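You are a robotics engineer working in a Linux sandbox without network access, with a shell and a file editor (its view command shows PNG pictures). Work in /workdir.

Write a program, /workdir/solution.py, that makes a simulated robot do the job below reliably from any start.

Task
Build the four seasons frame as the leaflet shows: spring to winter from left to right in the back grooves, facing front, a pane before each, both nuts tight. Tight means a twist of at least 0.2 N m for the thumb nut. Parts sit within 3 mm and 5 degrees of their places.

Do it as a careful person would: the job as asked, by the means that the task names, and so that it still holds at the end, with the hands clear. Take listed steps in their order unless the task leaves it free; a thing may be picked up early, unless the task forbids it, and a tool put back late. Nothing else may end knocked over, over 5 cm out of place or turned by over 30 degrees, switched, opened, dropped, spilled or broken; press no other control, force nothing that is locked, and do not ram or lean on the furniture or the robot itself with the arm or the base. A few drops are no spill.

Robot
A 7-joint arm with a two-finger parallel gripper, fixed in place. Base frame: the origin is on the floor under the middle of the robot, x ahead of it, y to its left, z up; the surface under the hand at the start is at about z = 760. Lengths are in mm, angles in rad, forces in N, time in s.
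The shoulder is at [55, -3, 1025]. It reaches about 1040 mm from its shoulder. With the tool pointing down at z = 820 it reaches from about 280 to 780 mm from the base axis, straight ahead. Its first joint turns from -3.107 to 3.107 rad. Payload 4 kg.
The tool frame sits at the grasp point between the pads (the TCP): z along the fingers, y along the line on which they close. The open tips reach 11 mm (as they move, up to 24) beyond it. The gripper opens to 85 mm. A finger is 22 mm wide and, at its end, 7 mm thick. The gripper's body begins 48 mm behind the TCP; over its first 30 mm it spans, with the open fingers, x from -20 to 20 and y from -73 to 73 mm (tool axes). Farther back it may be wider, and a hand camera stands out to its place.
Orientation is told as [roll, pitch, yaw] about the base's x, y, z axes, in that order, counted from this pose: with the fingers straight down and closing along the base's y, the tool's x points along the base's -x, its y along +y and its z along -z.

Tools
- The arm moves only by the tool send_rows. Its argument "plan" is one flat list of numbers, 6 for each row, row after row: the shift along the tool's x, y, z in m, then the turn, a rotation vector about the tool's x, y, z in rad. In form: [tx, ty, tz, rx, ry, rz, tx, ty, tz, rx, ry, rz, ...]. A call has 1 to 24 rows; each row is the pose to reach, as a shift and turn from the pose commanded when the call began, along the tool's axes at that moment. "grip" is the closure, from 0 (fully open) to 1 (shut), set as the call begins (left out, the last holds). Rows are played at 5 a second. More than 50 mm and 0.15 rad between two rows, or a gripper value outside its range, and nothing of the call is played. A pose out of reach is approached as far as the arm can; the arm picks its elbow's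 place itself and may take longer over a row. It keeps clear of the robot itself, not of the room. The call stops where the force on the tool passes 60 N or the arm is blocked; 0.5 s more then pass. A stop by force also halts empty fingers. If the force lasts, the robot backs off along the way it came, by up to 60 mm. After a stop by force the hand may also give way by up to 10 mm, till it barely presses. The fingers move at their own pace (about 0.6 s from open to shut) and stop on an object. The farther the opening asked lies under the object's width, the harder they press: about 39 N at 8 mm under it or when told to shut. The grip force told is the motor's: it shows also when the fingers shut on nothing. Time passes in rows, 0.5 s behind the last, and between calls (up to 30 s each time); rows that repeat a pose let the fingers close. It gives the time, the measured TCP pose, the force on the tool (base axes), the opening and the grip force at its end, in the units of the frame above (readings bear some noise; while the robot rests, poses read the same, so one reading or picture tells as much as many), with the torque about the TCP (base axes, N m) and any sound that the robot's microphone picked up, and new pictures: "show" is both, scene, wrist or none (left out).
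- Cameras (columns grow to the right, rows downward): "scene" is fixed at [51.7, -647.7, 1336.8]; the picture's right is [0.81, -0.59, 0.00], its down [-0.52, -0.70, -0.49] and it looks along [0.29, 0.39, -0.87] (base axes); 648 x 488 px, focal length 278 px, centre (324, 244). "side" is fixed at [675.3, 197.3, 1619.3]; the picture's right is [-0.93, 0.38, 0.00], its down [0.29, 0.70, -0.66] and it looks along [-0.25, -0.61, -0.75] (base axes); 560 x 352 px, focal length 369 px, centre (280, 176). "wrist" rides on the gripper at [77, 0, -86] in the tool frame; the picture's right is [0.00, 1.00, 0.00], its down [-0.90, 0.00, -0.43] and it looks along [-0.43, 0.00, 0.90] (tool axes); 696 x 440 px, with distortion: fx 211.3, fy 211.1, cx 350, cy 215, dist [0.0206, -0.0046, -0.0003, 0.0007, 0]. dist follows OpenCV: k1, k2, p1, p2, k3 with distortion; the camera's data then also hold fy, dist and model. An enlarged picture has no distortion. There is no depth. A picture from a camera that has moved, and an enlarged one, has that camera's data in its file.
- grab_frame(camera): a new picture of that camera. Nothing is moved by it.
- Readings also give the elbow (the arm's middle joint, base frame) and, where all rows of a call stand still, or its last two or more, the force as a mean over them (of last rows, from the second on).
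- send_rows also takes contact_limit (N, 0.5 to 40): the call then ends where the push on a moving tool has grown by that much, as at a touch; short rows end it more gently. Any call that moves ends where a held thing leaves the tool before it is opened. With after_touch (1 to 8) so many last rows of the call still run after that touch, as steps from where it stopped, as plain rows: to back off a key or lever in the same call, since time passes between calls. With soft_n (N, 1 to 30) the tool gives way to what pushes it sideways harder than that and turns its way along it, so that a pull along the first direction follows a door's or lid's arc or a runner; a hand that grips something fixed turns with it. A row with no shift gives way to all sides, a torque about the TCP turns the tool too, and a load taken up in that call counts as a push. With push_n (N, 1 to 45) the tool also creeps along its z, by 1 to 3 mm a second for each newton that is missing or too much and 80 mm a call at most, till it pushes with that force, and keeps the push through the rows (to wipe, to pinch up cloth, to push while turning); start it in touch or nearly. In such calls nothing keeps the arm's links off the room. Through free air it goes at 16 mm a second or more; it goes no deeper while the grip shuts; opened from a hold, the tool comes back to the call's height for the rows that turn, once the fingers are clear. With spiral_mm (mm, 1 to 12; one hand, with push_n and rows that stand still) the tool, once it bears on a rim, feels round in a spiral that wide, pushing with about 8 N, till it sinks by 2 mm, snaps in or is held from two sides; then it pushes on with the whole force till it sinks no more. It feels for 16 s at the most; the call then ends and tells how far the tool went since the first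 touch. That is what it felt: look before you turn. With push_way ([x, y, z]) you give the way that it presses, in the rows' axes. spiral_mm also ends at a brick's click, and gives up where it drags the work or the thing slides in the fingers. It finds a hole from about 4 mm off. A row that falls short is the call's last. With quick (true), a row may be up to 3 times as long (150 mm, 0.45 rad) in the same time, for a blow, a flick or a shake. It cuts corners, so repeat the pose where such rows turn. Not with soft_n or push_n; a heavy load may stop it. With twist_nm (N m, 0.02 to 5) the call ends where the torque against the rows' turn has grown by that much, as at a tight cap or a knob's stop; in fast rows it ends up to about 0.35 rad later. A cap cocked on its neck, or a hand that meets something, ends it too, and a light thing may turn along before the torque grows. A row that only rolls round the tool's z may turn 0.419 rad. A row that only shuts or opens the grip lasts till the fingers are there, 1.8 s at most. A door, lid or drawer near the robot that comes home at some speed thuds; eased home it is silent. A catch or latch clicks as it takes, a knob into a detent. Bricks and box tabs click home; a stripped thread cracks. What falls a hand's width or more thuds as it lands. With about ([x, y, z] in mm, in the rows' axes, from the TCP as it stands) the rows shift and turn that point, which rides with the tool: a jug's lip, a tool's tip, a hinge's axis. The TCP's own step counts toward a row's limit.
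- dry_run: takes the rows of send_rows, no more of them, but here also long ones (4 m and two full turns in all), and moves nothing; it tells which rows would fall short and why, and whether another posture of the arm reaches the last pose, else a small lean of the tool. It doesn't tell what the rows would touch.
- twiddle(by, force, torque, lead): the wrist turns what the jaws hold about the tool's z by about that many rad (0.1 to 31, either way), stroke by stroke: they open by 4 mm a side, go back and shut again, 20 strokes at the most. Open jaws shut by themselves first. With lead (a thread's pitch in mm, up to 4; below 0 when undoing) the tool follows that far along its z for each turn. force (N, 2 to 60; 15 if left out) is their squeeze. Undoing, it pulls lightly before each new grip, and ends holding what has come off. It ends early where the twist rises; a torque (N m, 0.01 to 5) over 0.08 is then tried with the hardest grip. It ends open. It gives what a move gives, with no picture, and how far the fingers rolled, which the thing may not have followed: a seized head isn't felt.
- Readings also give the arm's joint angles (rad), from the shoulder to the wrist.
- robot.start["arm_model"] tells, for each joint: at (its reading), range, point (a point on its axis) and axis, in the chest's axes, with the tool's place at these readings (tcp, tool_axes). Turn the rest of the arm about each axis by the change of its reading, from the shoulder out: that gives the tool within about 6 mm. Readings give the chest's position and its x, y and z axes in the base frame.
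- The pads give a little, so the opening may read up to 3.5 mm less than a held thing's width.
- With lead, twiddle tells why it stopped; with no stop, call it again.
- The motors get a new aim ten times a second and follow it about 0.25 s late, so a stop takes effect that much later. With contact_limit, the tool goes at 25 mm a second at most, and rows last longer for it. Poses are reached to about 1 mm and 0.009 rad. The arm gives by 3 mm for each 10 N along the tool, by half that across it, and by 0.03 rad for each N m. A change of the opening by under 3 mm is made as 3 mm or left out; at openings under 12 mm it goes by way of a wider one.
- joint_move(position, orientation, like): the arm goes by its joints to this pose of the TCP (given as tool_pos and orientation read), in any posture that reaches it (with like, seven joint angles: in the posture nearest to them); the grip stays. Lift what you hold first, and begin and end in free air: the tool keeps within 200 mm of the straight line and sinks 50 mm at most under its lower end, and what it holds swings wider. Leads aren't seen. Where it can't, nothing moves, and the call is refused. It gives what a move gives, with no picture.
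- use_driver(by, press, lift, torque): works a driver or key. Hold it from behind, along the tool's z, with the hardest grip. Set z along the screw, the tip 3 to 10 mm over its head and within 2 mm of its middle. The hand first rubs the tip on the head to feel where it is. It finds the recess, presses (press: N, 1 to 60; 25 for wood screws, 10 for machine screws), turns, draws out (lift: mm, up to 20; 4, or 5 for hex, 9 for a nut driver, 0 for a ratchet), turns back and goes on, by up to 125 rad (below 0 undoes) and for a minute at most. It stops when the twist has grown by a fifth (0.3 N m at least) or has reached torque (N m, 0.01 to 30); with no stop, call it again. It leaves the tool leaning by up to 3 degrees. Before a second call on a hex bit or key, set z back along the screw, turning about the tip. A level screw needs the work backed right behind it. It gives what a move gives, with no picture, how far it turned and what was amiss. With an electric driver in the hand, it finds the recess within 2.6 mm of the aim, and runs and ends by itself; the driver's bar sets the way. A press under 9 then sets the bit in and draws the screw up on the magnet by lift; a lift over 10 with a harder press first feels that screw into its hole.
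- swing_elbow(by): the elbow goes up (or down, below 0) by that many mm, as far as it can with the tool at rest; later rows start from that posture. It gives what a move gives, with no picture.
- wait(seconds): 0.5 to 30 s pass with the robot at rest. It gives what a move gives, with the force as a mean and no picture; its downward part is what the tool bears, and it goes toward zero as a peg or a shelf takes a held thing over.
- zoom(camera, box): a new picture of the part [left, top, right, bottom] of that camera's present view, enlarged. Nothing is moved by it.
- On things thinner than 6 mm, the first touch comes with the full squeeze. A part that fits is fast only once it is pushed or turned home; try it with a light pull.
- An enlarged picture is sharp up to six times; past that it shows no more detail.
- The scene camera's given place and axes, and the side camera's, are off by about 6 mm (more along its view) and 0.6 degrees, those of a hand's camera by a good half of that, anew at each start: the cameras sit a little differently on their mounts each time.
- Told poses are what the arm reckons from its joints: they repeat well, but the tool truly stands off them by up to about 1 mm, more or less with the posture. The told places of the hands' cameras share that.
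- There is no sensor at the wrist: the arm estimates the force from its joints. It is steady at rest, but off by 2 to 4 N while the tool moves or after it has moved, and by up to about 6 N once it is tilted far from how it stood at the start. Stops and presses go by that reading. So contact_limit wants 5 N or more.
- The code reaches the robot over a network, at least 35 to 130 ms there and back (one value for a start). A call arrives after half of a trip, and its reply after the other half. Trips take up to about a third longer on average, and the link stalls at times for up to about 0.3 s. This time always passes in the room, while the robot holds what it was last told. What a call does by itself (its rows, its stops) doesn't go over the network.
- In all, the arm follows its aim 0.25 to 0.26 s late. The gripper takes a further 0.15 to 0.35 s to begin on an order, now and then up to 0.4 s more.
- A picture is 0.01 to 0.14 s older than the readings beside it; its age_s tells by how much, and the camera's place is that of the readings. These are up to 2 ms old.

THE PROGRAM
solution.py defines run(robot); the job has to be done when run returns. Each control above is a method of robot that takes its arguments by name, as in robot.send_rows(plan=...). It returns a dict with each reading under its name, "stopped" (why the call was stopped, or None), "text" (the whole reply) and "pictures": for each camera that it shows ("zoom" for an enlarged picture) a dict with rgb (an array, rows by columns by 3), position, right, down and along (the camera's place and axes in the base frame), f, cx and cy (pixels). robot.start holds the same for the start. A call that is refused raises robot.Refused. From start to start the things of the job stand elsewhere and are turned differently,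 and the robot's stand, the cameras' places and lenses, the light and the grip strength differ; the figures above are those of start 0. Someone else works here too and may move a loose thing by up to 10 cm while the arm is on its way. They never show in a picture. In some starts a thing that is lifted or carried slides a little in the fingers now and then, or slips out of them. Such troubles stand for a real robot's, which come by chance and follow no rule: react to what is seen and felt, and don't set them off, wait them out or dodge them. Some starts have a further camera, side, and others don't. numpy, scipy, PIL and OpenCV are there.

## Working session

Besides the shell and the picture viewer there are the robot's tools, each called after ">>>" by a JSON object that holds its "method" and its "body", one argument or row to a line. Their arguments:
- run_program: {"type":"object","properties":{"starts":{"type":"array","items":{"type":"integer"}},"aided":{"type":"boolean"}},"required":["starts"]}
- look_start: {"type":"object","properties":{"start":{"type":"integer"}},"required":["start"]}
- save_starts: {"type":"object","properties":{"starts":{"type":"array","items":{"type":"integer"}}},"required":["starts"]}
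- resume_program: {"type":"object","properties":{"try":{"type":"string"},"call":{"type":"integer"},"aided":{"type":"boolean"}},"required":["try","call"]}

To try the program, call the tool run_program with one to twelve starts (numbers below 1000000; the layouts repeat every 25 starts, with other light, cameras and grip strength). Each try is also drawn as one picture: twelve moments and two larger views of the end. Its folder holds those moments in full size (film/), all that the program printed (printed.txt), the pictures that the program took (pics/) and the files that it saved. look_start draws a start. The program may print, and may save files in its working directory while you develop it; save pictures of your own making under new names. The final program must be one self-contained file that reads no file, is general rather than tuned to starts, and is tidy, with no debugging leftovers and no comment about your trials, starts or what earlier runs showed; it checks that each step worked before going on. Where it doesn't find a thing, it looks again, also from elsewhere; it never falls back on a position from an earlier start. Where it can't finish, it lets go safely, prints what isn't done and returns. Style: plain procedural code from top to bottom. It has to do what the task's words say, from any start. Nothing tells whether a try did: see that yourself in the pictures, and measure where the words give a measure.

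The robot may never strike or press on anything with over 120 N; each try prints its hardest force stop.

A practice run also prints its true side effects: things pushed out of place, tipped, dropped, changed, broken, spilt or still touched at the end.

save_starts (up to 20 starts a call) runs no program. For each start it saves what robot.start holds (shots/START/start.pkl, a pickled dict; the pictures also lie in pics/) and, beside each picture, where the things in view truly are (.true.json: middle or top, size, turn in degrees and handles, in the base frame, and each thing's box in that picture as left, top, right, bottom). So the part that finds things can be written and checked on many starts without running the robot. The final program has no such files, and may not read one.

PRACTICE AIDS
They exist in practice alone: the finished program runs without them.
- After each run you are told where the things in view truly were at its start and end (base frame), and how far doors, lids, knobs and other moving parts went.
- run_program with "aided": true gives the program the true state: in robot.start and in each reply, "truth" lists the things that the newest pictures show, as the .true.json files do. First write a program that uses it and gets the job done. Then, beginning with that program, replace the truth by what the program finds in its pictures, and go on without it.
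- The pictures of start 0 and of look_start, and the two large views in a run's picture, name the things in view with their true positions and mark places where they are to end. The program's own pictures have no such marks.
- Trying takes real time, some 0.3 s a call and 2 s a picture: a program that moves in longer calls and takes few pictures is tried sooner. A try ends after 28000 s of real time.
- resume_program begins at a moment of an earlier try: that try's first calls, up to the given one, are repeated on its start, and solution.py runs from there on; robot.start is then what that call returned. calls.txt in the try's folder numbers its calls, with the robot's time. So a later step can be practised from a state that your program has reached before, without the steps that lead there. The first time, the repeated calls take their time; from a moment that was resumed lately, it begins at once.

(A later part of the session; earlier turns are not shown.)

```bash
cd /workdir; cat > /tmp/summ.py <<'E'
import json,glob,pickle
for s in range(40):
    st=pickle.load(open(f'shots/{s}/start.pkl','rb'))
    th={}
    for f in sorted(glob.glob(f'shots/{s}/pics/*.true.json')):
        for t in json.load(open(f))['things']:
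            th[(t['name'],tuple(t['centre']))]=t
    o=f'{s}: '
    for k,t in sorted(th.items()):
        if t['name'] in('frame base','top rail','thumb nut','spring picture','winter picture'):
            o+=f" {t['name'][:5]} {[int(x) for x in t['centre']]} {t['yaw']:.0f}"+(f" TILT{t['tilt']}" if t['tilt'] else '')
    print(o, set(t['name'] for t in th.values())-{'frame base','top rail','thumb nut','spring picture','winter picture','summer picture','autumn picture','clear pane','frame post','picture board','frame post board'})
E
python3 /tmp/summ.py
python3 - <<'E'
from PIL import Image
import pickle
ims=[]
for s in [0,1,2,3,4,5]:
    st=pickle.load(open(f'/workdir/shots/{s}/start.pkl','rb'))
    ims.append(Image.fromarray(st['pictures']['scene']['rgb']))
W,H=ims[0].size
o=Image.new('RGB',(W*3,H*2))
for i,im in enumerate(ims): o.paste(im,((i%3)*W,(i//3)*H))
o.save('/tmp/a.png')
E
```

```text
0:  frame [470, -435, 824] -135 sprin [655, -279, 811] -137 thumb [203, -580, 774] 97 thumb [234, -513, 771] -8 TILT49 top r [219, -701, 781] -36 winte [610, -230, 811] -137 set()
1:  frame [364, -470, 824] -135 sprin [563, -344, 811] -136 thumb [66, -617, 774] -129 thumb [105, -568, 774] -129 top r [111, -733, 781] -39 winte [518, -296, 811] -136 set()
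2:  frame [470, -293, 824] -135 sprin [653, -133, 811] -132 thumb [199, -429, 774] -139 thumb [235, -406, 774] -17 top r [222, -552, 781] -49 winte [604, -89, 811] -132 set()
3:  sprin [671, -255, 811] -136 thumb [215, -553, 774] -123 thumb [248, -501, 774] -123 top r [272, -664, 781] -33 winte [624, -208, 811] -136 set()
4:  sprin [551, -328, 811] -128 thumb [89, -589, 774] -132 thumb [152, -539, 774] 10 top r [128, -708, 781] -42 winte [499, -287, 811] -128 set()
5:  sprin [580, -276, 811] -130 thumb [152, -540, 774] -144 thumb [182, -505, 774] -71 top r [163, -663, 781] -45 winte [530, -234, 811] -130 set()
6:  frame [435, -400, 824] -135 sprin [631, -265, 811] -132 thumb [169, -512, 774] -167 thumb [240, -444, 772] 150 TILT59 top r [219, -646, 781] -43 winte [582, -220, 811] -132 set()
7:  sprin [618, -180, 811] -142 thumb [178, -451, 774] -141 thumb [247, -396, 774] 62 top r [197, -575, 781] -51 winte [576, -128, 811] -142 set()
8:  frame [364, -400, 824] -135 sprin [550, -255, 811] -130 thumb [113, -517, 774] -139 thumb [159, -476, 774] -139 top r [137, -640, 781] -49 winte [499, -213, 811] -130 set()
9:  frame [399, -364, 824] -135 sprin [584, -220, 811] -129 thumb [85, -516, 774] -125 thumb [121, -465, 774] -125 top r [137, -630, 781] -35 winte [532, -179, 811] -129 set()
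10:  frame [435, -400, 824] -135 sprin [622, -242, 811] -137 thumb [130, -529, 774] 129 thumb [176, -496, 774] -54 top r [208, -668, 781] -36 winte [577, -194, 811] -137 set()
11:  sprin [696, -270, 811] -131 thumb [243, -572, 774] -29 thumb [286, -515, 774] 58 top r [293, -669, 781] -35 winte [645, -227, 811] -131 set()
12:  frame [435, -470, 824] -135 sprin [602, -319, 811] -141 thumb [210, -606, 774] 28 thumb [250, -529, 766] 140 top r [192, -726, 781] -49 winte [560, -268, 811] -141 set()
13:  sprin [611, -327, 811] -137 thumb [183, -619, 774] 32 thumb [202, -580, 774] -127 top r [213, -744, 781] -37 winte [566, -279, 811] -137 set()
14:  frame [364, -470, 824] -135 sprin [524, -321, 811] -137 thumb [53, -636, 774] -121 thumb [85, -583, 774] -121 top r [113, -746, 781] -31 winte [479, -273, 811] -137 set()
15:  frame [435, -400, 824] -135 sprin [617, -264, 811] -137 thumb [161, -523, 774] -140 thumb [219, -461, 774] 67 top r [182, -646, 781] -50 winte [573, -215, 811] -137 set()
16:  frame [435, -400, 824] -135 sprin [619, -253, 811] -134 thumb [171, -519, 774] -136 thumb [223, -493, 774] -99 top r [202, -640, 781] -46 winte [572, -207, 811] -134 set()
17:  frame [435, -470, 824] -135 sprin [620, -342, 811] -134 thumb [155, -599, 774] -137 thumb [210, -566, 774] -160 top r [182, -721, 781] -47 winte [573, -296, 811] -134 set()
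18:  frame [329, -435, 824] -135 sprin [514, -312, 811] -135 thumb [21, -575, 774] -133 thumb [68, -507, 774] -31 top r [58, -695, 781] -43 winte [467, -265, 811] -135 set()
19:  sprin [670, -248, 811] -139 thumb [224, -576, 774] -124 thumb [266, -429, 766] 68 top r [279, -688, 781] -34 winte [626, -199, 811] -139 set()
20:  frame [506, -329, 824] -135 sprin [698, -205, 811] -135 thumb [240, -445, 774] -131 thumb [269, -405, 774] -146 top r [279, -563, 781] -41 winte [651, -159, 811] -135 set()
21:  sprin [526, -317, 811] -136 thumb [79, -604, 774] -46 thumb [139, -556, 774] -132 top r [137, -721, 781] -42 winte [481, -270, 811] -136 set()
22:  sprin [694, -209, 811] -137 thumb [242, -453, 774] -132 thumb [283, -407, 774] -132 top r [281, -572, 781] -42 winte [649, -160, 811] -137 set()
23:  frame [470, -293, 824] -135 sprin [657, -176, 811] -134 thumb [209, -409, 774] 23 thumb [239, -361, 774] -138 top r [224, -545, 781] -47 winte [610, -130, 811] -134 set()
24:  frame [506, -400, 824] -135 sprin [673, -255, 811] -139 thumb [247, -501, 774] -137 thumb [291, -479, 774] 177 top r [274, -623, 781] -47 winte [630, -205, 811] -139 set()
25:  sprin [655, -279, 811] -137 thumb [203, -580, 774] 97 thumb [234, -513, 771] -8 TILT49 top r [219, -701, 781] -36 winte [610, -230, 811] -137 set()
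26:  sprin [563, -344, 811] -136 thumb [66, -617, 774] -129 thumb [105, -568, 774] -129 top r [111, -733, 781] -39 winte [518, -296, 811] -136 set()
27:  frame [470, -294, 824] -135 sprin [653, -133, 811] -132 thumb [199, -429, 774] -139 thumb [235, -406, 774] -17 top r [221, -552, 781] -49 winte [604, -89, 811] -132 set()
28:  sprin [671, -255, 811] -136 thumb [215, -553, 774] -123 thumb [248, -501, 774] -123 top r [272, -664, 781] -33 winte [624, -208, 811] -136 set()
29:  frame [364, -470, 824] -135 sprin [551, -328, 811] -128 thumb [89, -589, 774] -132 thumb [152, -539, 774] 10 top r [128, -708, 781] -42 winte [499, -287, 811] -128 set()
30:  frame [399, -435, 824] -135 sprin [580, -276, 811] -130 thumb [152, -540, 774] -144 thumb [182, -505, 774] -71 top r [163, -663, 781] -45 winte [530, -234, 811] -130 set()
31:  sprin [631, -265, 811] -132 thumb [169, -512, 774] -167 thumb [240, -444, 772] 150 TILT59 top r [219, -646, 781] -43 winte [582, -220, 811] -132 set()
32:  sprin [617, -180, 811] -142 thumb [178, -451, 774] -141 thumb [247, -396, 774] 62 top r [197, -575, 781] -51 winte [576, -128, 811] -142 set()
33:  frame [364, -400, 824] -135 sprin [550, -255, 811] -130 thumb [113, -517, 774] -139 thumb [159, -476, 774] -139 top r [137, -640, 781] -49 winte [499, -213, 811] -130 set()
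34:  frame [399, -364, 824] -135 sprin [584, -220, 811] -129 thumb [85, -516, 774] -125 thumb [121, -465, 774] -125 top r [137, -630, 781] -35 winte [532, -179, 811] -129 set()
35:  frame [435, -400, 824] -135 sprin [622, -242, 811] -137 thumb [131, -528, 774] 129 thumb [176, -496, 774] -54 top r [208, -668, 781] -36 winte [577, -194, 811] -137 set()
36:  frame [506, -400, 824] -135 sprin [696, -270, 811] -131 thumb [243, -572, 774] -29 thumb [286, -515, 774] 58 top r [293, -669, 781] -35 winte [645, -227, 811] -131 set()
37:  frame [435, -470, 824] -135 sprin [602, -319, 811] -141 thumb [210, -606, 774] 28 thumb [250, -529, 766] 140 top r [192, -726, 781] -49 winte [560, -268, 811] -141 set()
38:  frame [435, -470, 824] -135 sprin [611, -327, 811] -137 thumb [183, -619, 774] 32 thumb [202, -580, 774] -127 top r [213, -744, 781] -37 winte [566, -279, 811] -137 set()
39:  frame [364, -470, 824] -135 sprin [524, -322, 811] -137 thumb [53, -636, 774] -121 thumb [85, -583, 774] -121 top r [113, -746, 781] -31 winte [479, -273, 811] -137 set()
```

View /tmp/a.png

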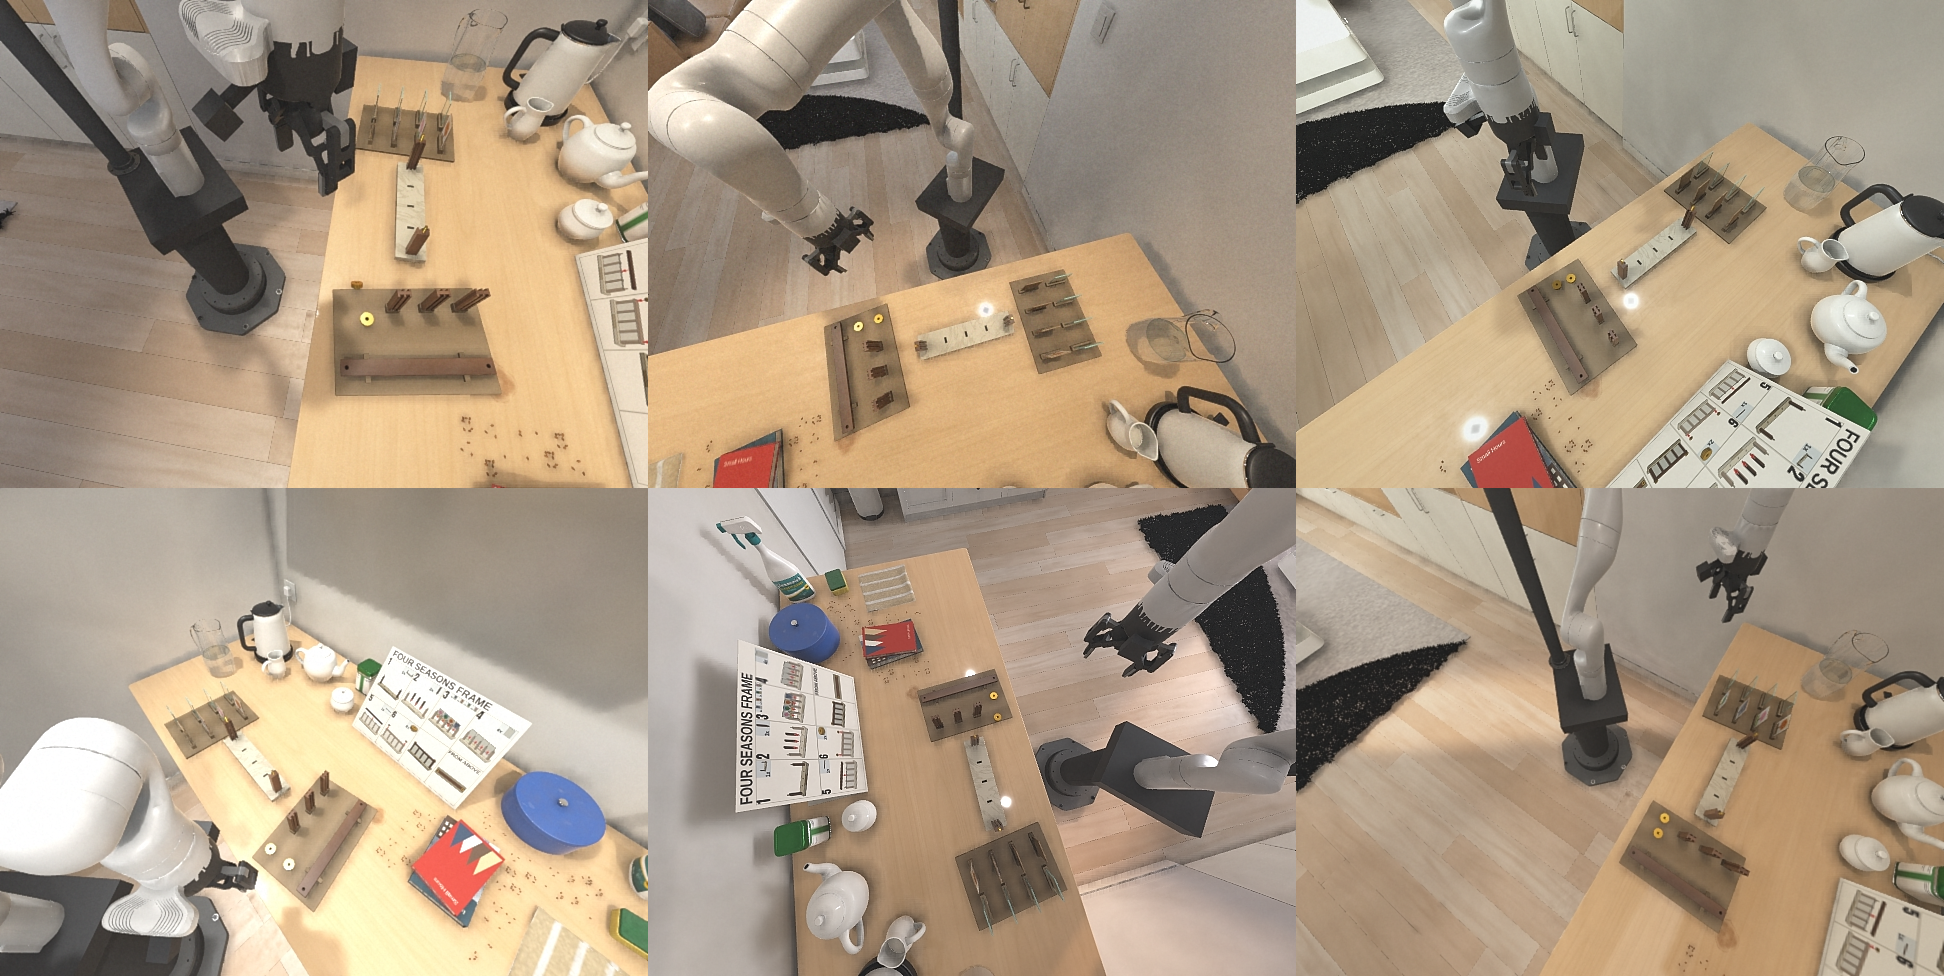

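>>> {"method": "look_start", "body": {
  "start": 2
}}

```text
time: 0.0
tool_pos: [207.2, -314.0, 1110.5]
orientation: [0.0, 0.0, 0.002]
ft_force: [0.0, 0.0, 0.0]
wrist_torque: [0.0, 0.0, 0.0]
width: 85.1
grasp_force: 0.1
joint angles: [-1.105, 0.079, 0.037, 1.569, -0.003, 1.494, -2.0]
elbow: [70.0, -32.0, 1444.1]
chest position: [-0.0, -0.1, 1025.0]
chest axes: [[1.0, 0.0, 0.0], [0.0, 1.0, 0.0], [0.0, 0.0, 1.0]]
pictures: runs/003_start2/pics/000_scene.png, runs/003_start2/pics/000_wrist.png, runs/003_start2/pics/000_side.png
```

```bash
cd /workdir; cat > solution.py <<'E'
import numpy as np, pickle
from PIL import Image
def run(robot):
    r=robot.zoom(camera='scene',box=[340,130,540,330])
    print(r['text']); print({k:(v if k!='rgb' else v.shape) for k,v in r['pictures']['zoom'].items()})
    r=robot.zoom(camera='scene',box=[345,150,450,240])
    r=robot.zoom(camera='scene',box=[420,180,535,280])
    r=robot.zoom(camera='scene',box=[345,205,450,290])
    r=robot.zoom(camera='scene',box=[400,235,505,325])
    r=robot.zoom(camera='scene',box=[155,185,265,265])
    r=robot.zoom(camera='scene',box=[205,225,305,315])
    r=robot.zoom(camera='scene',box=[245,275,385,425])
    print(robot.start.get('truth'))
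E
```

```text
(no output)
```

>>> {"method": "run_program", "body": {
  "starts": [3],
  "aided": true
}}

```text
start 3: the program ran to its end; ended at 1 s after 8 calls; force stops 0; side effects: none; picture: runs/004_start3/film.png
truly, at the start (base frame, mm): frame post middle [306.0, -555.0, 821.0], turned -123.0 degrees; frame post middle [363.0, -592.0, 821.0], turned -123.0 degrees; frame post middle [421.0, -628.0, 821.0], turned -123.0 degrees; spring picture middle [671.0, -255.0, 811.0], turned -136.0 degrees; clear pane middle [647.0, -94.0, 811.0], turned -136.0 degrees; summer picture middle [578.0, -161.0, 811.0], turned -136.0 degrees; clear pane middle [693.0, -141.0, 811.0], turned -136.0 degrees; autumn picture middle [717.0, -302.0, 811.0], turned -136.0 degrees; clear pane middle [739.0, -188.0, 811.0], turned -136.0 degrees; winter picture middle [624.0, -208.0, 811.0], turned -136.0 degrees; clear pane middle [785.0, -235.0, 811.0], turned -136.0 degrees; top rail middle [272.0, -664.0, 781.0], turned -33.0 degrees; thumb nut middle [248.0, -501.0, 774.0], turned -123.0 degrees; thumb nut middle [215.0, -553.0, 774.0], turned -123.0 degrees; frame post board middle [302.0, -618.0, 772.0], turned -123.0 degrees
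truly, at the end (base frame, mm): frame post middle [306.0, -555.0, 821.0], turned -123.0 degrees; frame post middle [363.0, -592.0, 821.0], turned -123.0 degrees; frame post middle [421.0, -628.0, 821.0], turned -123.0 degrees; spring picture middle [671.0, -255.0, 811.0], turned -136.0 degrees; clear pane middle [647.0, -94.0, 811.0], turned -136.0 degrees; summer picture middle [578.0, -161.0, 811.0], turned -136.0 degrees; clear pane middle [693.0, -141.0, 811.0], turned -136.0 degrees; autumn picture middle [717.0, -302.0, 811.0], turned -136.0 degrees; clear pane middle [739.0, -188.0, 811.0], turned -136.0 degrees; winter picture middle [624.0, -208.0, 811.0], turned -136.0 degrees; clear pane middle [785.0, -235.0, 811.0], turned -136.0 degrees; top rail middle [272.0, -664.0, 781.0], turned -33.0 degrees; thumb nut middle [248.0, -501.0, 774.0], turned -123.0 degrees; thumb nut middle [215.0, -553.0, 774.0], turned -123.0 degrees; frame post board middle [302.0, -618.0, 772.0], turned -123.0 degrees
2.44 times; it has an f, cx and cy of its own
{'position': array([  53.7, -649.8, 1497.5]), 'right': array([ 0.0603, -0.9982,  0.    ]), 'down': array([-0.7693, -0.0465, -0.6372]), 'along': array([ 0.6361,  0.0384, -0.7707]), 'f': 655.5, 'cx': 41.0, 'cy': 278.2, 'age_s': 0.13, 'rgb': (488, 648, 3)}
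[{'name': 'frame post', 'centre': [306.0, -555.0, 821.0], 'size': [14.0, 24.0, 102.0], 'yaw': -123.0, 'tilt': 0, 'foot_top_z': [770.0, 872.0]}, {'name': 'frame post', 'centre': [363.0, -592.0, 821.0], 'size': [14.0, 24.0, 102.0], 'yaw': -123.0, 'tilt': 0, 'foot_top_z': [770.0, 872.0]}, {'name': 'frame post', 'centre': [421.0, -628.0, 821.0], 'size': [14.0, 24.0, 102.0], 'yaw': -123.0, 'tilt': 0, 'foot_top_z': [770.0, 872.0]}, {'name': 'spring picture', 'centre': [671.0, -255.0, 811.0], 'size': [56.0, 3.0, 86.0], 'yaw': -136.0, 'tilt': 0, 'foot_top_z': [768.0, 854.0]}, {'name': 'clear pane', 'centre': [647.0, -94.0, 811.0], 'size': [56.0, 3.0, 86.0], 'yaw': -136.0, 'tilt': 0, 'foot_top_z': [768.0, 854.0]}, {'name': 'summer picture', 'centre': [578.0, -161.0, 811.0], 'size': [56.0, 3.0, 86.0], 'yaw': -136.0, 'tilt': 0, 'foot_top_z': [768.0, 854.0]}, {'name': 'clear pane', 'centre': [693.0, -141.0, 811.0], 'size': [56.0, 3.0, 86.0], 'yaw': -136.0, 'tilt': 0, 'foot_top_z': [768.0, 854.0]}, {'name': 'autumn picture', 'centre': [717.0, -302.0, 811.0], 'size': [56.0, 3.0, 86.0], 'yaw': -136.0, 'tilt': 0, 'foot_top_z': [768.0, 854.0]}, {'name': 'clear pane', 'centre': [739.0, -188.0, 811.0], 'size': [56.0, 3.0, 86.0], 'yaw': -136.0, 'tilt': 0, 'foot_top_z': [768.0, 854.0]}, {'name': 'winter picture', 'centre': [624.0, -208.0, 811.0], 'size': [56.0, 3.0, 86.0], 'yaw': -136.0, 'tilt': 0, 'foot_top_z': [768.0, 854.0]}, {'name': 'clear pane', 'centre': [785.0, -235.0, 811.0], 'size': [56.0, 3.0, 86.0], 'yaw': -136.0, 'tilt': 0, 'foot_top_z': [768.0, 854.0]}, {'name': 'top rail', 'centre': [272.0, -664.0, 781.0], 'size': [280.0, 28.0, 10.0], 'yaw': -33.0, 'tilt': 0, 'foot_top_z': [776.0, 786.0]}, {'name': 'thumb nut', 'centre': [248.0, -501.0, 774.0], 'size': [26.0, 24.0, 13.0], 'yaw':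 -123.0, 'tilt': 0, 'foot_top_z': [768.0, 781.0]}, {'name': 'thumb nut', 'centre': [215.0, -553.0, 774.0], 'size': [26.0, 24.0, 13.0], 'yaw': -123.0, 'tilt': 0, 'foot_top_z': [768.0, 781.0]}, {'name': 'frame post board', 'centre': [302.0, -618.0, 772.0], 'size': [200.0, 300.0, 24.0], 'yaw': -123.0, 'tilt': 0, 'foot_top_z': [760.0, 784.0]}]
```

```bash
cd /workdir; ls -R runs/004_start3; cat runs/004_start3/calls.txt; python3 - <<'E'
from PIL import Image
import glob
fs=sorted(glob.glob('/workdir/runs/004_start3/pics/*zoom*.png'))
print(fs)
ims=[Image.open(f) for f in fs]
W,H=648,488
o=Image.new('RGB',(W*3,H*2))
for i,im in enumerate(ims[:5]): o.paste(im,((i%3)*W,(i//3)*H))
o.save('/tmp/a.png')
o=Image.new('RGB',(W*3,H))
for i,im in enumerate(ims[5:]): o.paste(im,((i%3)*W,(i//3)*H))
o.save('/tmp/b.png')
E
```

```text
runs/004_start3:
calls.txt
film
film.png
pics
printed.txt
solution.py

runs/004_start3/film:
00_0s.png
01_0s.png
02_0s.png
03_0s.png
04_0s.png
05_0s.png
06_1s.png
07_1s.png
08_1s.png
09_1s.png
10_1s.png
11_1s.png

runs/004_start3/pics:
000_scene.json
000_scene.png
000_side.json
000_side.png
000_wrist.json
000_wrist.png
001_zoom.json
001_zoom.png
002_zoom.json
002_zoom.png
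003_zoom.json
003_zoom.png
004_zoom.json
004_zoom.png
005_zoom.json
005_zoom.png
006_zoom.json
006_zoom.png
007_zoom.json
007_zoom.png
008_zoom.json
008_zoom.png
1 0.1 s zoom
2 0.2 s zoom
3 0.3 s zoom
4 0.4 s zoom
5 0.5 s zoom
6 0.5 s zoom
7 0.6 s zoom
8 0.7 s zoom
['/workdir/runs/004_start3/pics/001_zoom.png', '/workdir/runs/004_start3/pics/002_zoom.png', '/workdir/runs/004_start3/pics/003_zoom.png', '/workdir/runs/004_start3/pics/004_zoom.png', '/workdir/runs/004_start3/pics/005_zoom.png', '/workdir/runs/004_start3/pics/006_zoom.png', '/workdir/runs/004_start3/pics/007_zoom.png', '/workdir/runs/004_start3/pics/008_zoom.png']
```

View /tmp/a.png

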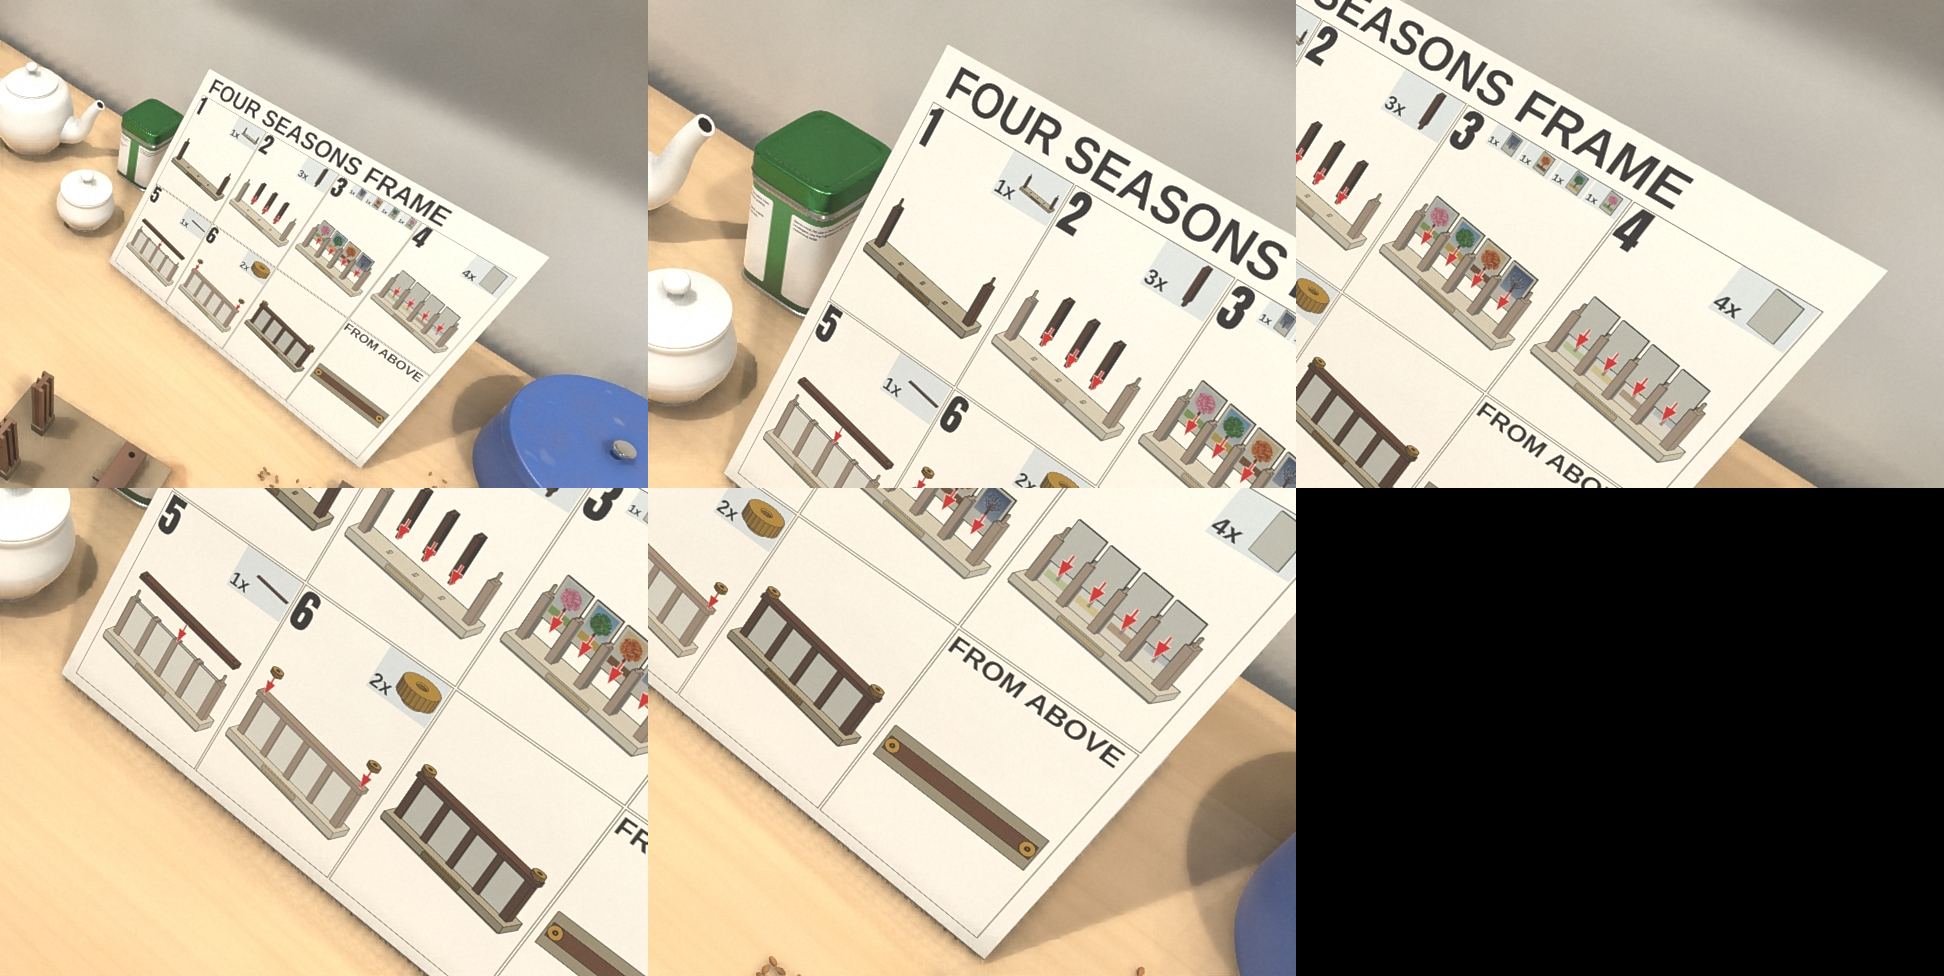

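View /tmp/b.png

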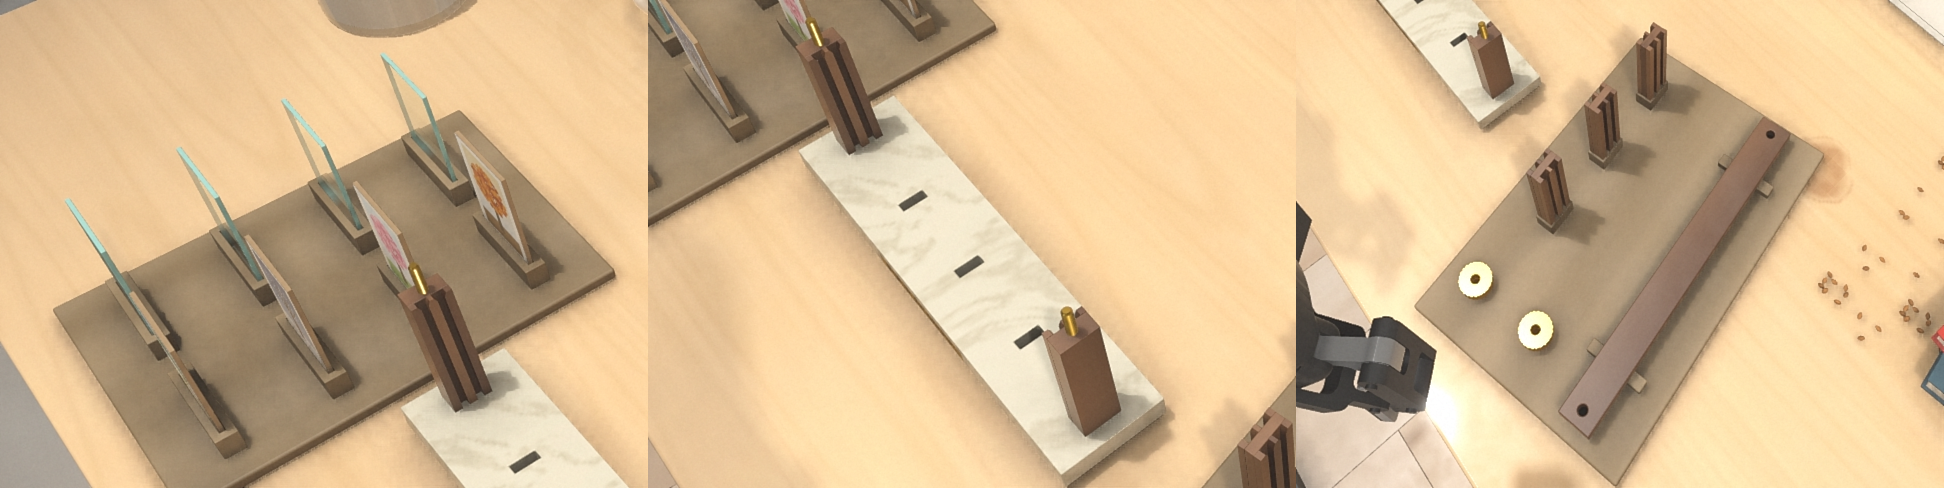

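View /workdir/runs/004_start3/film.png

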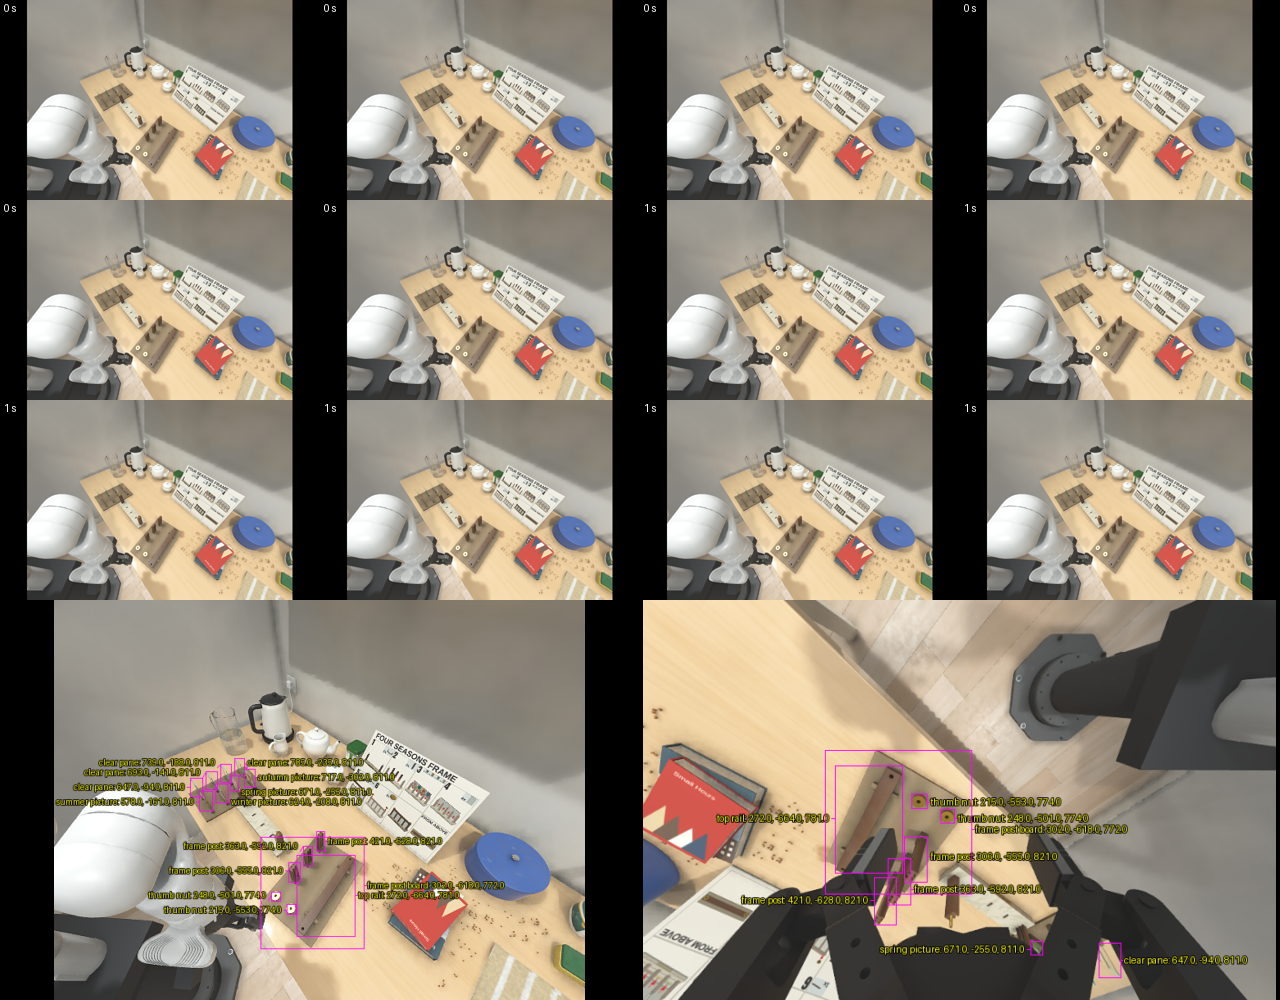

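```bash
mkdir -p /workdir/dev; cd /workdir; cat > dev/base.py <<'E'
import numpy as np, pickle, cv2, time
from scipy.spatial.transform import Rotation as Rot
R0=np.diag([-1.,1,-1])
def pose_of(r):
    return np.array(r['tool_pos'],float), Rot.from_euler('xyz',r['orientation']).as_matrix()@R0
def Rz(a): return Rot.from_euler('z',a).as_matrix()
def tool_R(xdir_deg, tilt_deg=0, roll_deg=0):
    # tool x (camera side) points to azimuth xdir; tilt>0 turns z toward -x (away from camera side)
    R=Rz(np.radians(xdir_deg-180))@R0
    return R@Rot.from_euler('y',-np.radians(tilt_deg)).as_matrix()@Rot.from_euler('x',np.radians(roll_deg)).as_matrix()
class Arm:
    def __init__(s,robot):
        s.r=robot; s.last=robot.start; s.log=[]
    def pose(s): return pose_of(s.last)
    def rows(s,p,R,step=40,astep=0.12):
        p0,R0_=s.pose()
        d=R0_.T@(np.array(p)-p0); rv=Rot.from_matrix(R0_.T@R).as_rotvec()
        n=max(1,int(np.ceil(max(np.linalg.norm(d)/step,np.linalg.norm(rv)/astep))))
        return [list(d*k/n/1000)+list(rv*k/n) for k in range(1,n+1)]
    def go(s,p,R,step=40,**kw):
        while True:
            rows=s.rows(p,R,step)
            s.last=s.r.send_rows(plan=[float(x) for r in rows[:24] for x in r],**kw)
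            if len(rows)<=24 or s.last['stopped']: break
        q,Q=s.pose()
        print('go',np.round(p,1),'err',np.round(q-p,1),np.round(Rot.from_matrix(Q@R.T).as_rotvec(),4),s.last['stopped'],s.last['joint angles'])
        return s.last
    def proj(s,P):
        p,R=s.pose()
        c=p+R@np.array([77,0,-86.]); ax=R@np.array([[0,1,0],[-.903,0,-.43],[-.43,0,.903]]).T
        q=ax.T@(np.array(P)-c)
        return 350+211.3*q[0]/q[2],215+211.3*q[1]/q[2]
    def zoom(s,P,k=6,tag=''):
        u,v=s.proj(P); w=696/k/2; h=440/k/2
        u=min(max(u,w),696-w); v=min(max(v,h),440-h)
        r=s.r.zoom(camera='wrist',box=[u-w,v-h,u+w,v+h])
        s.log.append(dict(tag=tag,pic=r['pictures']['zoom'],p=s.last['tool_pos'],o=s.last['orientation'],q=s.last['joint angles']))
        return r
    def frame(s,cam='wrist',tag=''):
        r=s.r.grab_frame(camera=cam)
        s.log.append(dict(tag=tag,pic=r['pictures'][cam],p=s.last['tool_pos'],o=s.last['orientation'],q=s.last['joint angles']))
        return r
    def save(s,name='log.pkl'):
        pickle.dump(s.log,open(name,'wb'))
def truth(r,name): return [t for t in r['truth'] if t['name']==name]
E
cat > dev/e1.py <<'E'
def run(robot):
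    a=Arm(robot)
    B=np.array([470,-293,0.]); ex=np.array([-.7071,-.7071,0]); ey=np.array([.7071,-.7071,0]); ez=np.array([0,0,1.])
    def L(x,y,z): return B+x*ex+y*ey+z*ez
    def camat(c,R): return c-R@np.array([77,0,-86.])
    R=tool_R(135,0)
    a.go(L(0,0,1000),R,grip=0)
    r=a.frame(); print(r['text']); print(r.keys())
    # camera right above left end post
    for x in (-128,0,128):
        a.go(camat(L(x,0,1010),R),R)
        a.frame()
        a.zoom(L(x,0,868) if x else L(0,0,775),6)
    a.go(camat(L(0,-130,1000),R),R)
    a.frame()
    a.zoom(L(-128,0,830),3);a.zoom(L(128,0,830),3);a.zoom(L(0,-34,770),3)
    # post board
    P=np.array([286,-457,872.])
    a.go(camat(P+[0,0,140],R),R); a.frame(); a.zoom(P,6)
    a.go(camat(np.array([215,-415,930]),R),R); a.frame(); a.zoom([199,-429,780],6); a.zoom([235,-406,780],6); a.zoom([286,-457,790],4)
    a.save()
E
cat dev/base.py dev/e1.py > solution.py
cat > dev/mont.py <<'E'
import sys,glob
from PIL import Image
def mont(fs,out='/tmp/a.png',cols=3,scale=1):
    ims=[Image.open(f) if isinstance(f,str) else Image.fromarray(f) for f in fs]
    if scale!=1: ims=[i.resize((int(i.width*scale),int(i.height*scale)),Image.LANCZOS) for i in ims]
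    W=max(i.width for i in ims);H=max(i.height for i in ims)
    rows=(len(ims)+cols-1)//cols
    o=Image.new('RGB',(W*min(cols,len(ims)),H*rows))
    for i,im in enumerate(ims): o.paste(im,((i%cols)*W,(i//cols)*H))
    o.save(out)
if __name__=='__main__':
    run=glob.glob('/workdir/runs/%s_*'%sys.argv[1])[0]
    idx=[]
    for a in sys.argv[2].split(','):
        if '-' in a: l,h=a.split('-'); idx+=list(range(int(l),int(h)+1))
        else: idx.append(int(a))
    fs=[f for i in idx for f in sorted(glob.glob(run+'/pics/%03d_*.png'%i))]
    mont(fs,sys.argv[3] if len(sys.argv)>3 else '/tmp/a.png',int(sys.argv[4]) if len(sys.argv)>4 else 3,float(sys.argv[5]) if len(sys.argv)>5 else 1)
E
```

```text
(no output)
```

>>> {"method": "run_program", "body": {
  "starts": [2],
  "aided": true
}}

```text
start 2: the program ran to its end; ended at 15 s after 24 calls; force stops 0; side effects: none; picture: runs/005_start2/film.png
truly, at the start (base frame, mm): frame post middle [286.0, -457.0, 821.0], turned -139.0 degrees; frame post middle [330.0, -509.0, 821.0], turned -139.0 degrees; frame post middle [374.0, -561.0, 821.0], turned -139.0 degrees; spring picture middle [653.0, -133.0, 811.0], turned -132.0 degrees; clear pane middle [620.0, 27.0, 811.0], turned -132.0 degrees; summer picture middle [555.0, -45.0, 811.0], turned -132.0 degrees; clear pane middle [669.0, -18.0, 811.0], turned -132.0 degrees; autumn picture middle [702.0, -178.0, 811.0], turned -132.0 degrees; clear pane middle [718.0, -62.0, 811.0], turned -132.0 degrees; winter picture middle [604.0, -89.0, 811.0], turned -132.0 degrees; clear pane middle [766.0, -107.0, 811.0], turned -132.0 degrees; top rail middle [222.0, -552.0, 781.0], turned -49.0 degrees; thumb nut middle [235.0, -406.0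, 774.0], turned -17.0 degrees; thumb nut middle [199.0, -429.0, 774.0], turned -139.0 degrees; frame post board middle [263.0, -516.0, 772.0], turned -139.0 degrees; frame base middle [470.0, -293.0, 824.0], turned -135.0 degrees
truly, at the end (base frame, mm): frame post middle [286.0, -457.0, 821.0], turned -139.0 degrees; frame post middle [330.0, -509.0, 821.0], turned -139.0 degrees; frame post middle [374.0, -561.0, 821.0], turned -139.0 degrees; spring picture middle [653.0, -133.0, 811.0], turned -132.0 degrees; clear pane middle [620.0, 27.0, 811.0], turned -132.0 degrees; summer picture middle [555.0, -45.0, 811.0], turned -132.0 degrees; clear pane middle [669.0, -18.0, 811.0], turned -132.0 degrees; autumn picture middle [702.0, -178.0, 811.0], turned -132.0 degrees; clear pane middle [718.0, -62.0, 811.0], turned -132.0 degrees; winter picture middle [604.0, -89.0, 811.0], turned -132.0 degrees; clear pane middle [766.0, -107.0, 811.0], turned -132.0 degrees; top rail middle [222.0, -552.0, 781.0], turned -49.0 degrees; thumb nut middle [235.0, -406.0, 774.0], turned -17.0 degrees; thumb nut middle [199.0, -429.0, 774.0], turned -139.0 degrees; frame post board middle [263.0, -516.0, 772.0], turned -139.0 degrees; frame base middle [470.0, -293.0, 824.0], turned -135.0 degrees
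go [ 470. -293. 1000.] err [ 0.1 -0.8 -0.1] [-0.0035  0.0035 -0.0006] None [-0.269, 0.536, 0.592, 1.358, -0.291, 1.335, -3.065]
taken
dict_keys(['stopped', 'text', 'taken', 'truth', 'pictures'])
go [ 615.  -256.9  924. ] err [0.3 1.4 1. ] [-0.0014 -0.0014  0.0014] None [-0.037, 0.96, 1.023, 1.031, -0.777, 1.497, -3.065]
go [ 524.4 -347.4  924. ] err [-0.4 -0.7 -0.5] [ 0.0078 -0.0049  0.0014] None [-0.199, 0.894, 1.014, 1.19, -0.74, 1.426, -2.803]
go [ 433.9 -438.   924. ] err [-0.5 -0.4  1.1] [-0.0007  0.0035 -0.0006] None [-0.4, 0.89, 1.033, 1.208, -0.738, 1.422, -2.58]
go [ 432.5 -255.5  914. ] err [ 0.5 -0.4 -1.5] [-0.0028  0.0028 -0.0016] None [0.091, 0.689, 1.134, 1.721, -0.67, 1.178, -2.698]
go [ 340.4 -511.4  926. ] err [0.9 1.4 0.2] [-0.0007 -0.0064  0.0004] None [-0.627, 0.885, 0.995, 1.182, -0.723, 1.419, -2.398]
go [ 269.4 -469.4  844. ] err [-1.1 -0.3 -0.8] [ 0.      0.0028 -0.0006] None [-0.616, 0.864, 0.963, 1.576, -0.764, 1.119, -2.161]
```

```bash
cd /workdir; ls runs/005_start2 runs/005_start2/pics | head -70; python3 dev/mont.py 005 1-7 /tmp/a.png; python3 dev/mont.py 005 8-17 /tmp/b.png
```

```text
runs/005_start2:
calls.txt
film
film.png
log.pkl
pics
printed.txt
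solution.py

runs/005_start2/pics:
000_scene.json
000_scene.png
000_side.json
000_side.png
000_wrist.json
000_wrist.png
002_wrist.json
002_wrist.png
004_wrist.json
004_wrist.png
005_zoom.json
005_zoom.png
008_wrist.json
008_wrist.png
009_zoom.json
009_zoom.png
011_wrist.json
011_wrist.png
012_zoom.json
012_zoom.png
014_wrist.json
014_wrist.png
015_zoom.json
015_zoom.png
016_zoom.json
016_zoom.png
017_zoom.json
017_zoom.png
020_wrist.json
020_wrist.png
021_zoom.json
021_zoom.png
023_wrist.json
023_wrist.png
024_zoom.json
024_zoom.png
025_zoom.json
025_zoom.png
026_zoom.json
026_zoom.png
```

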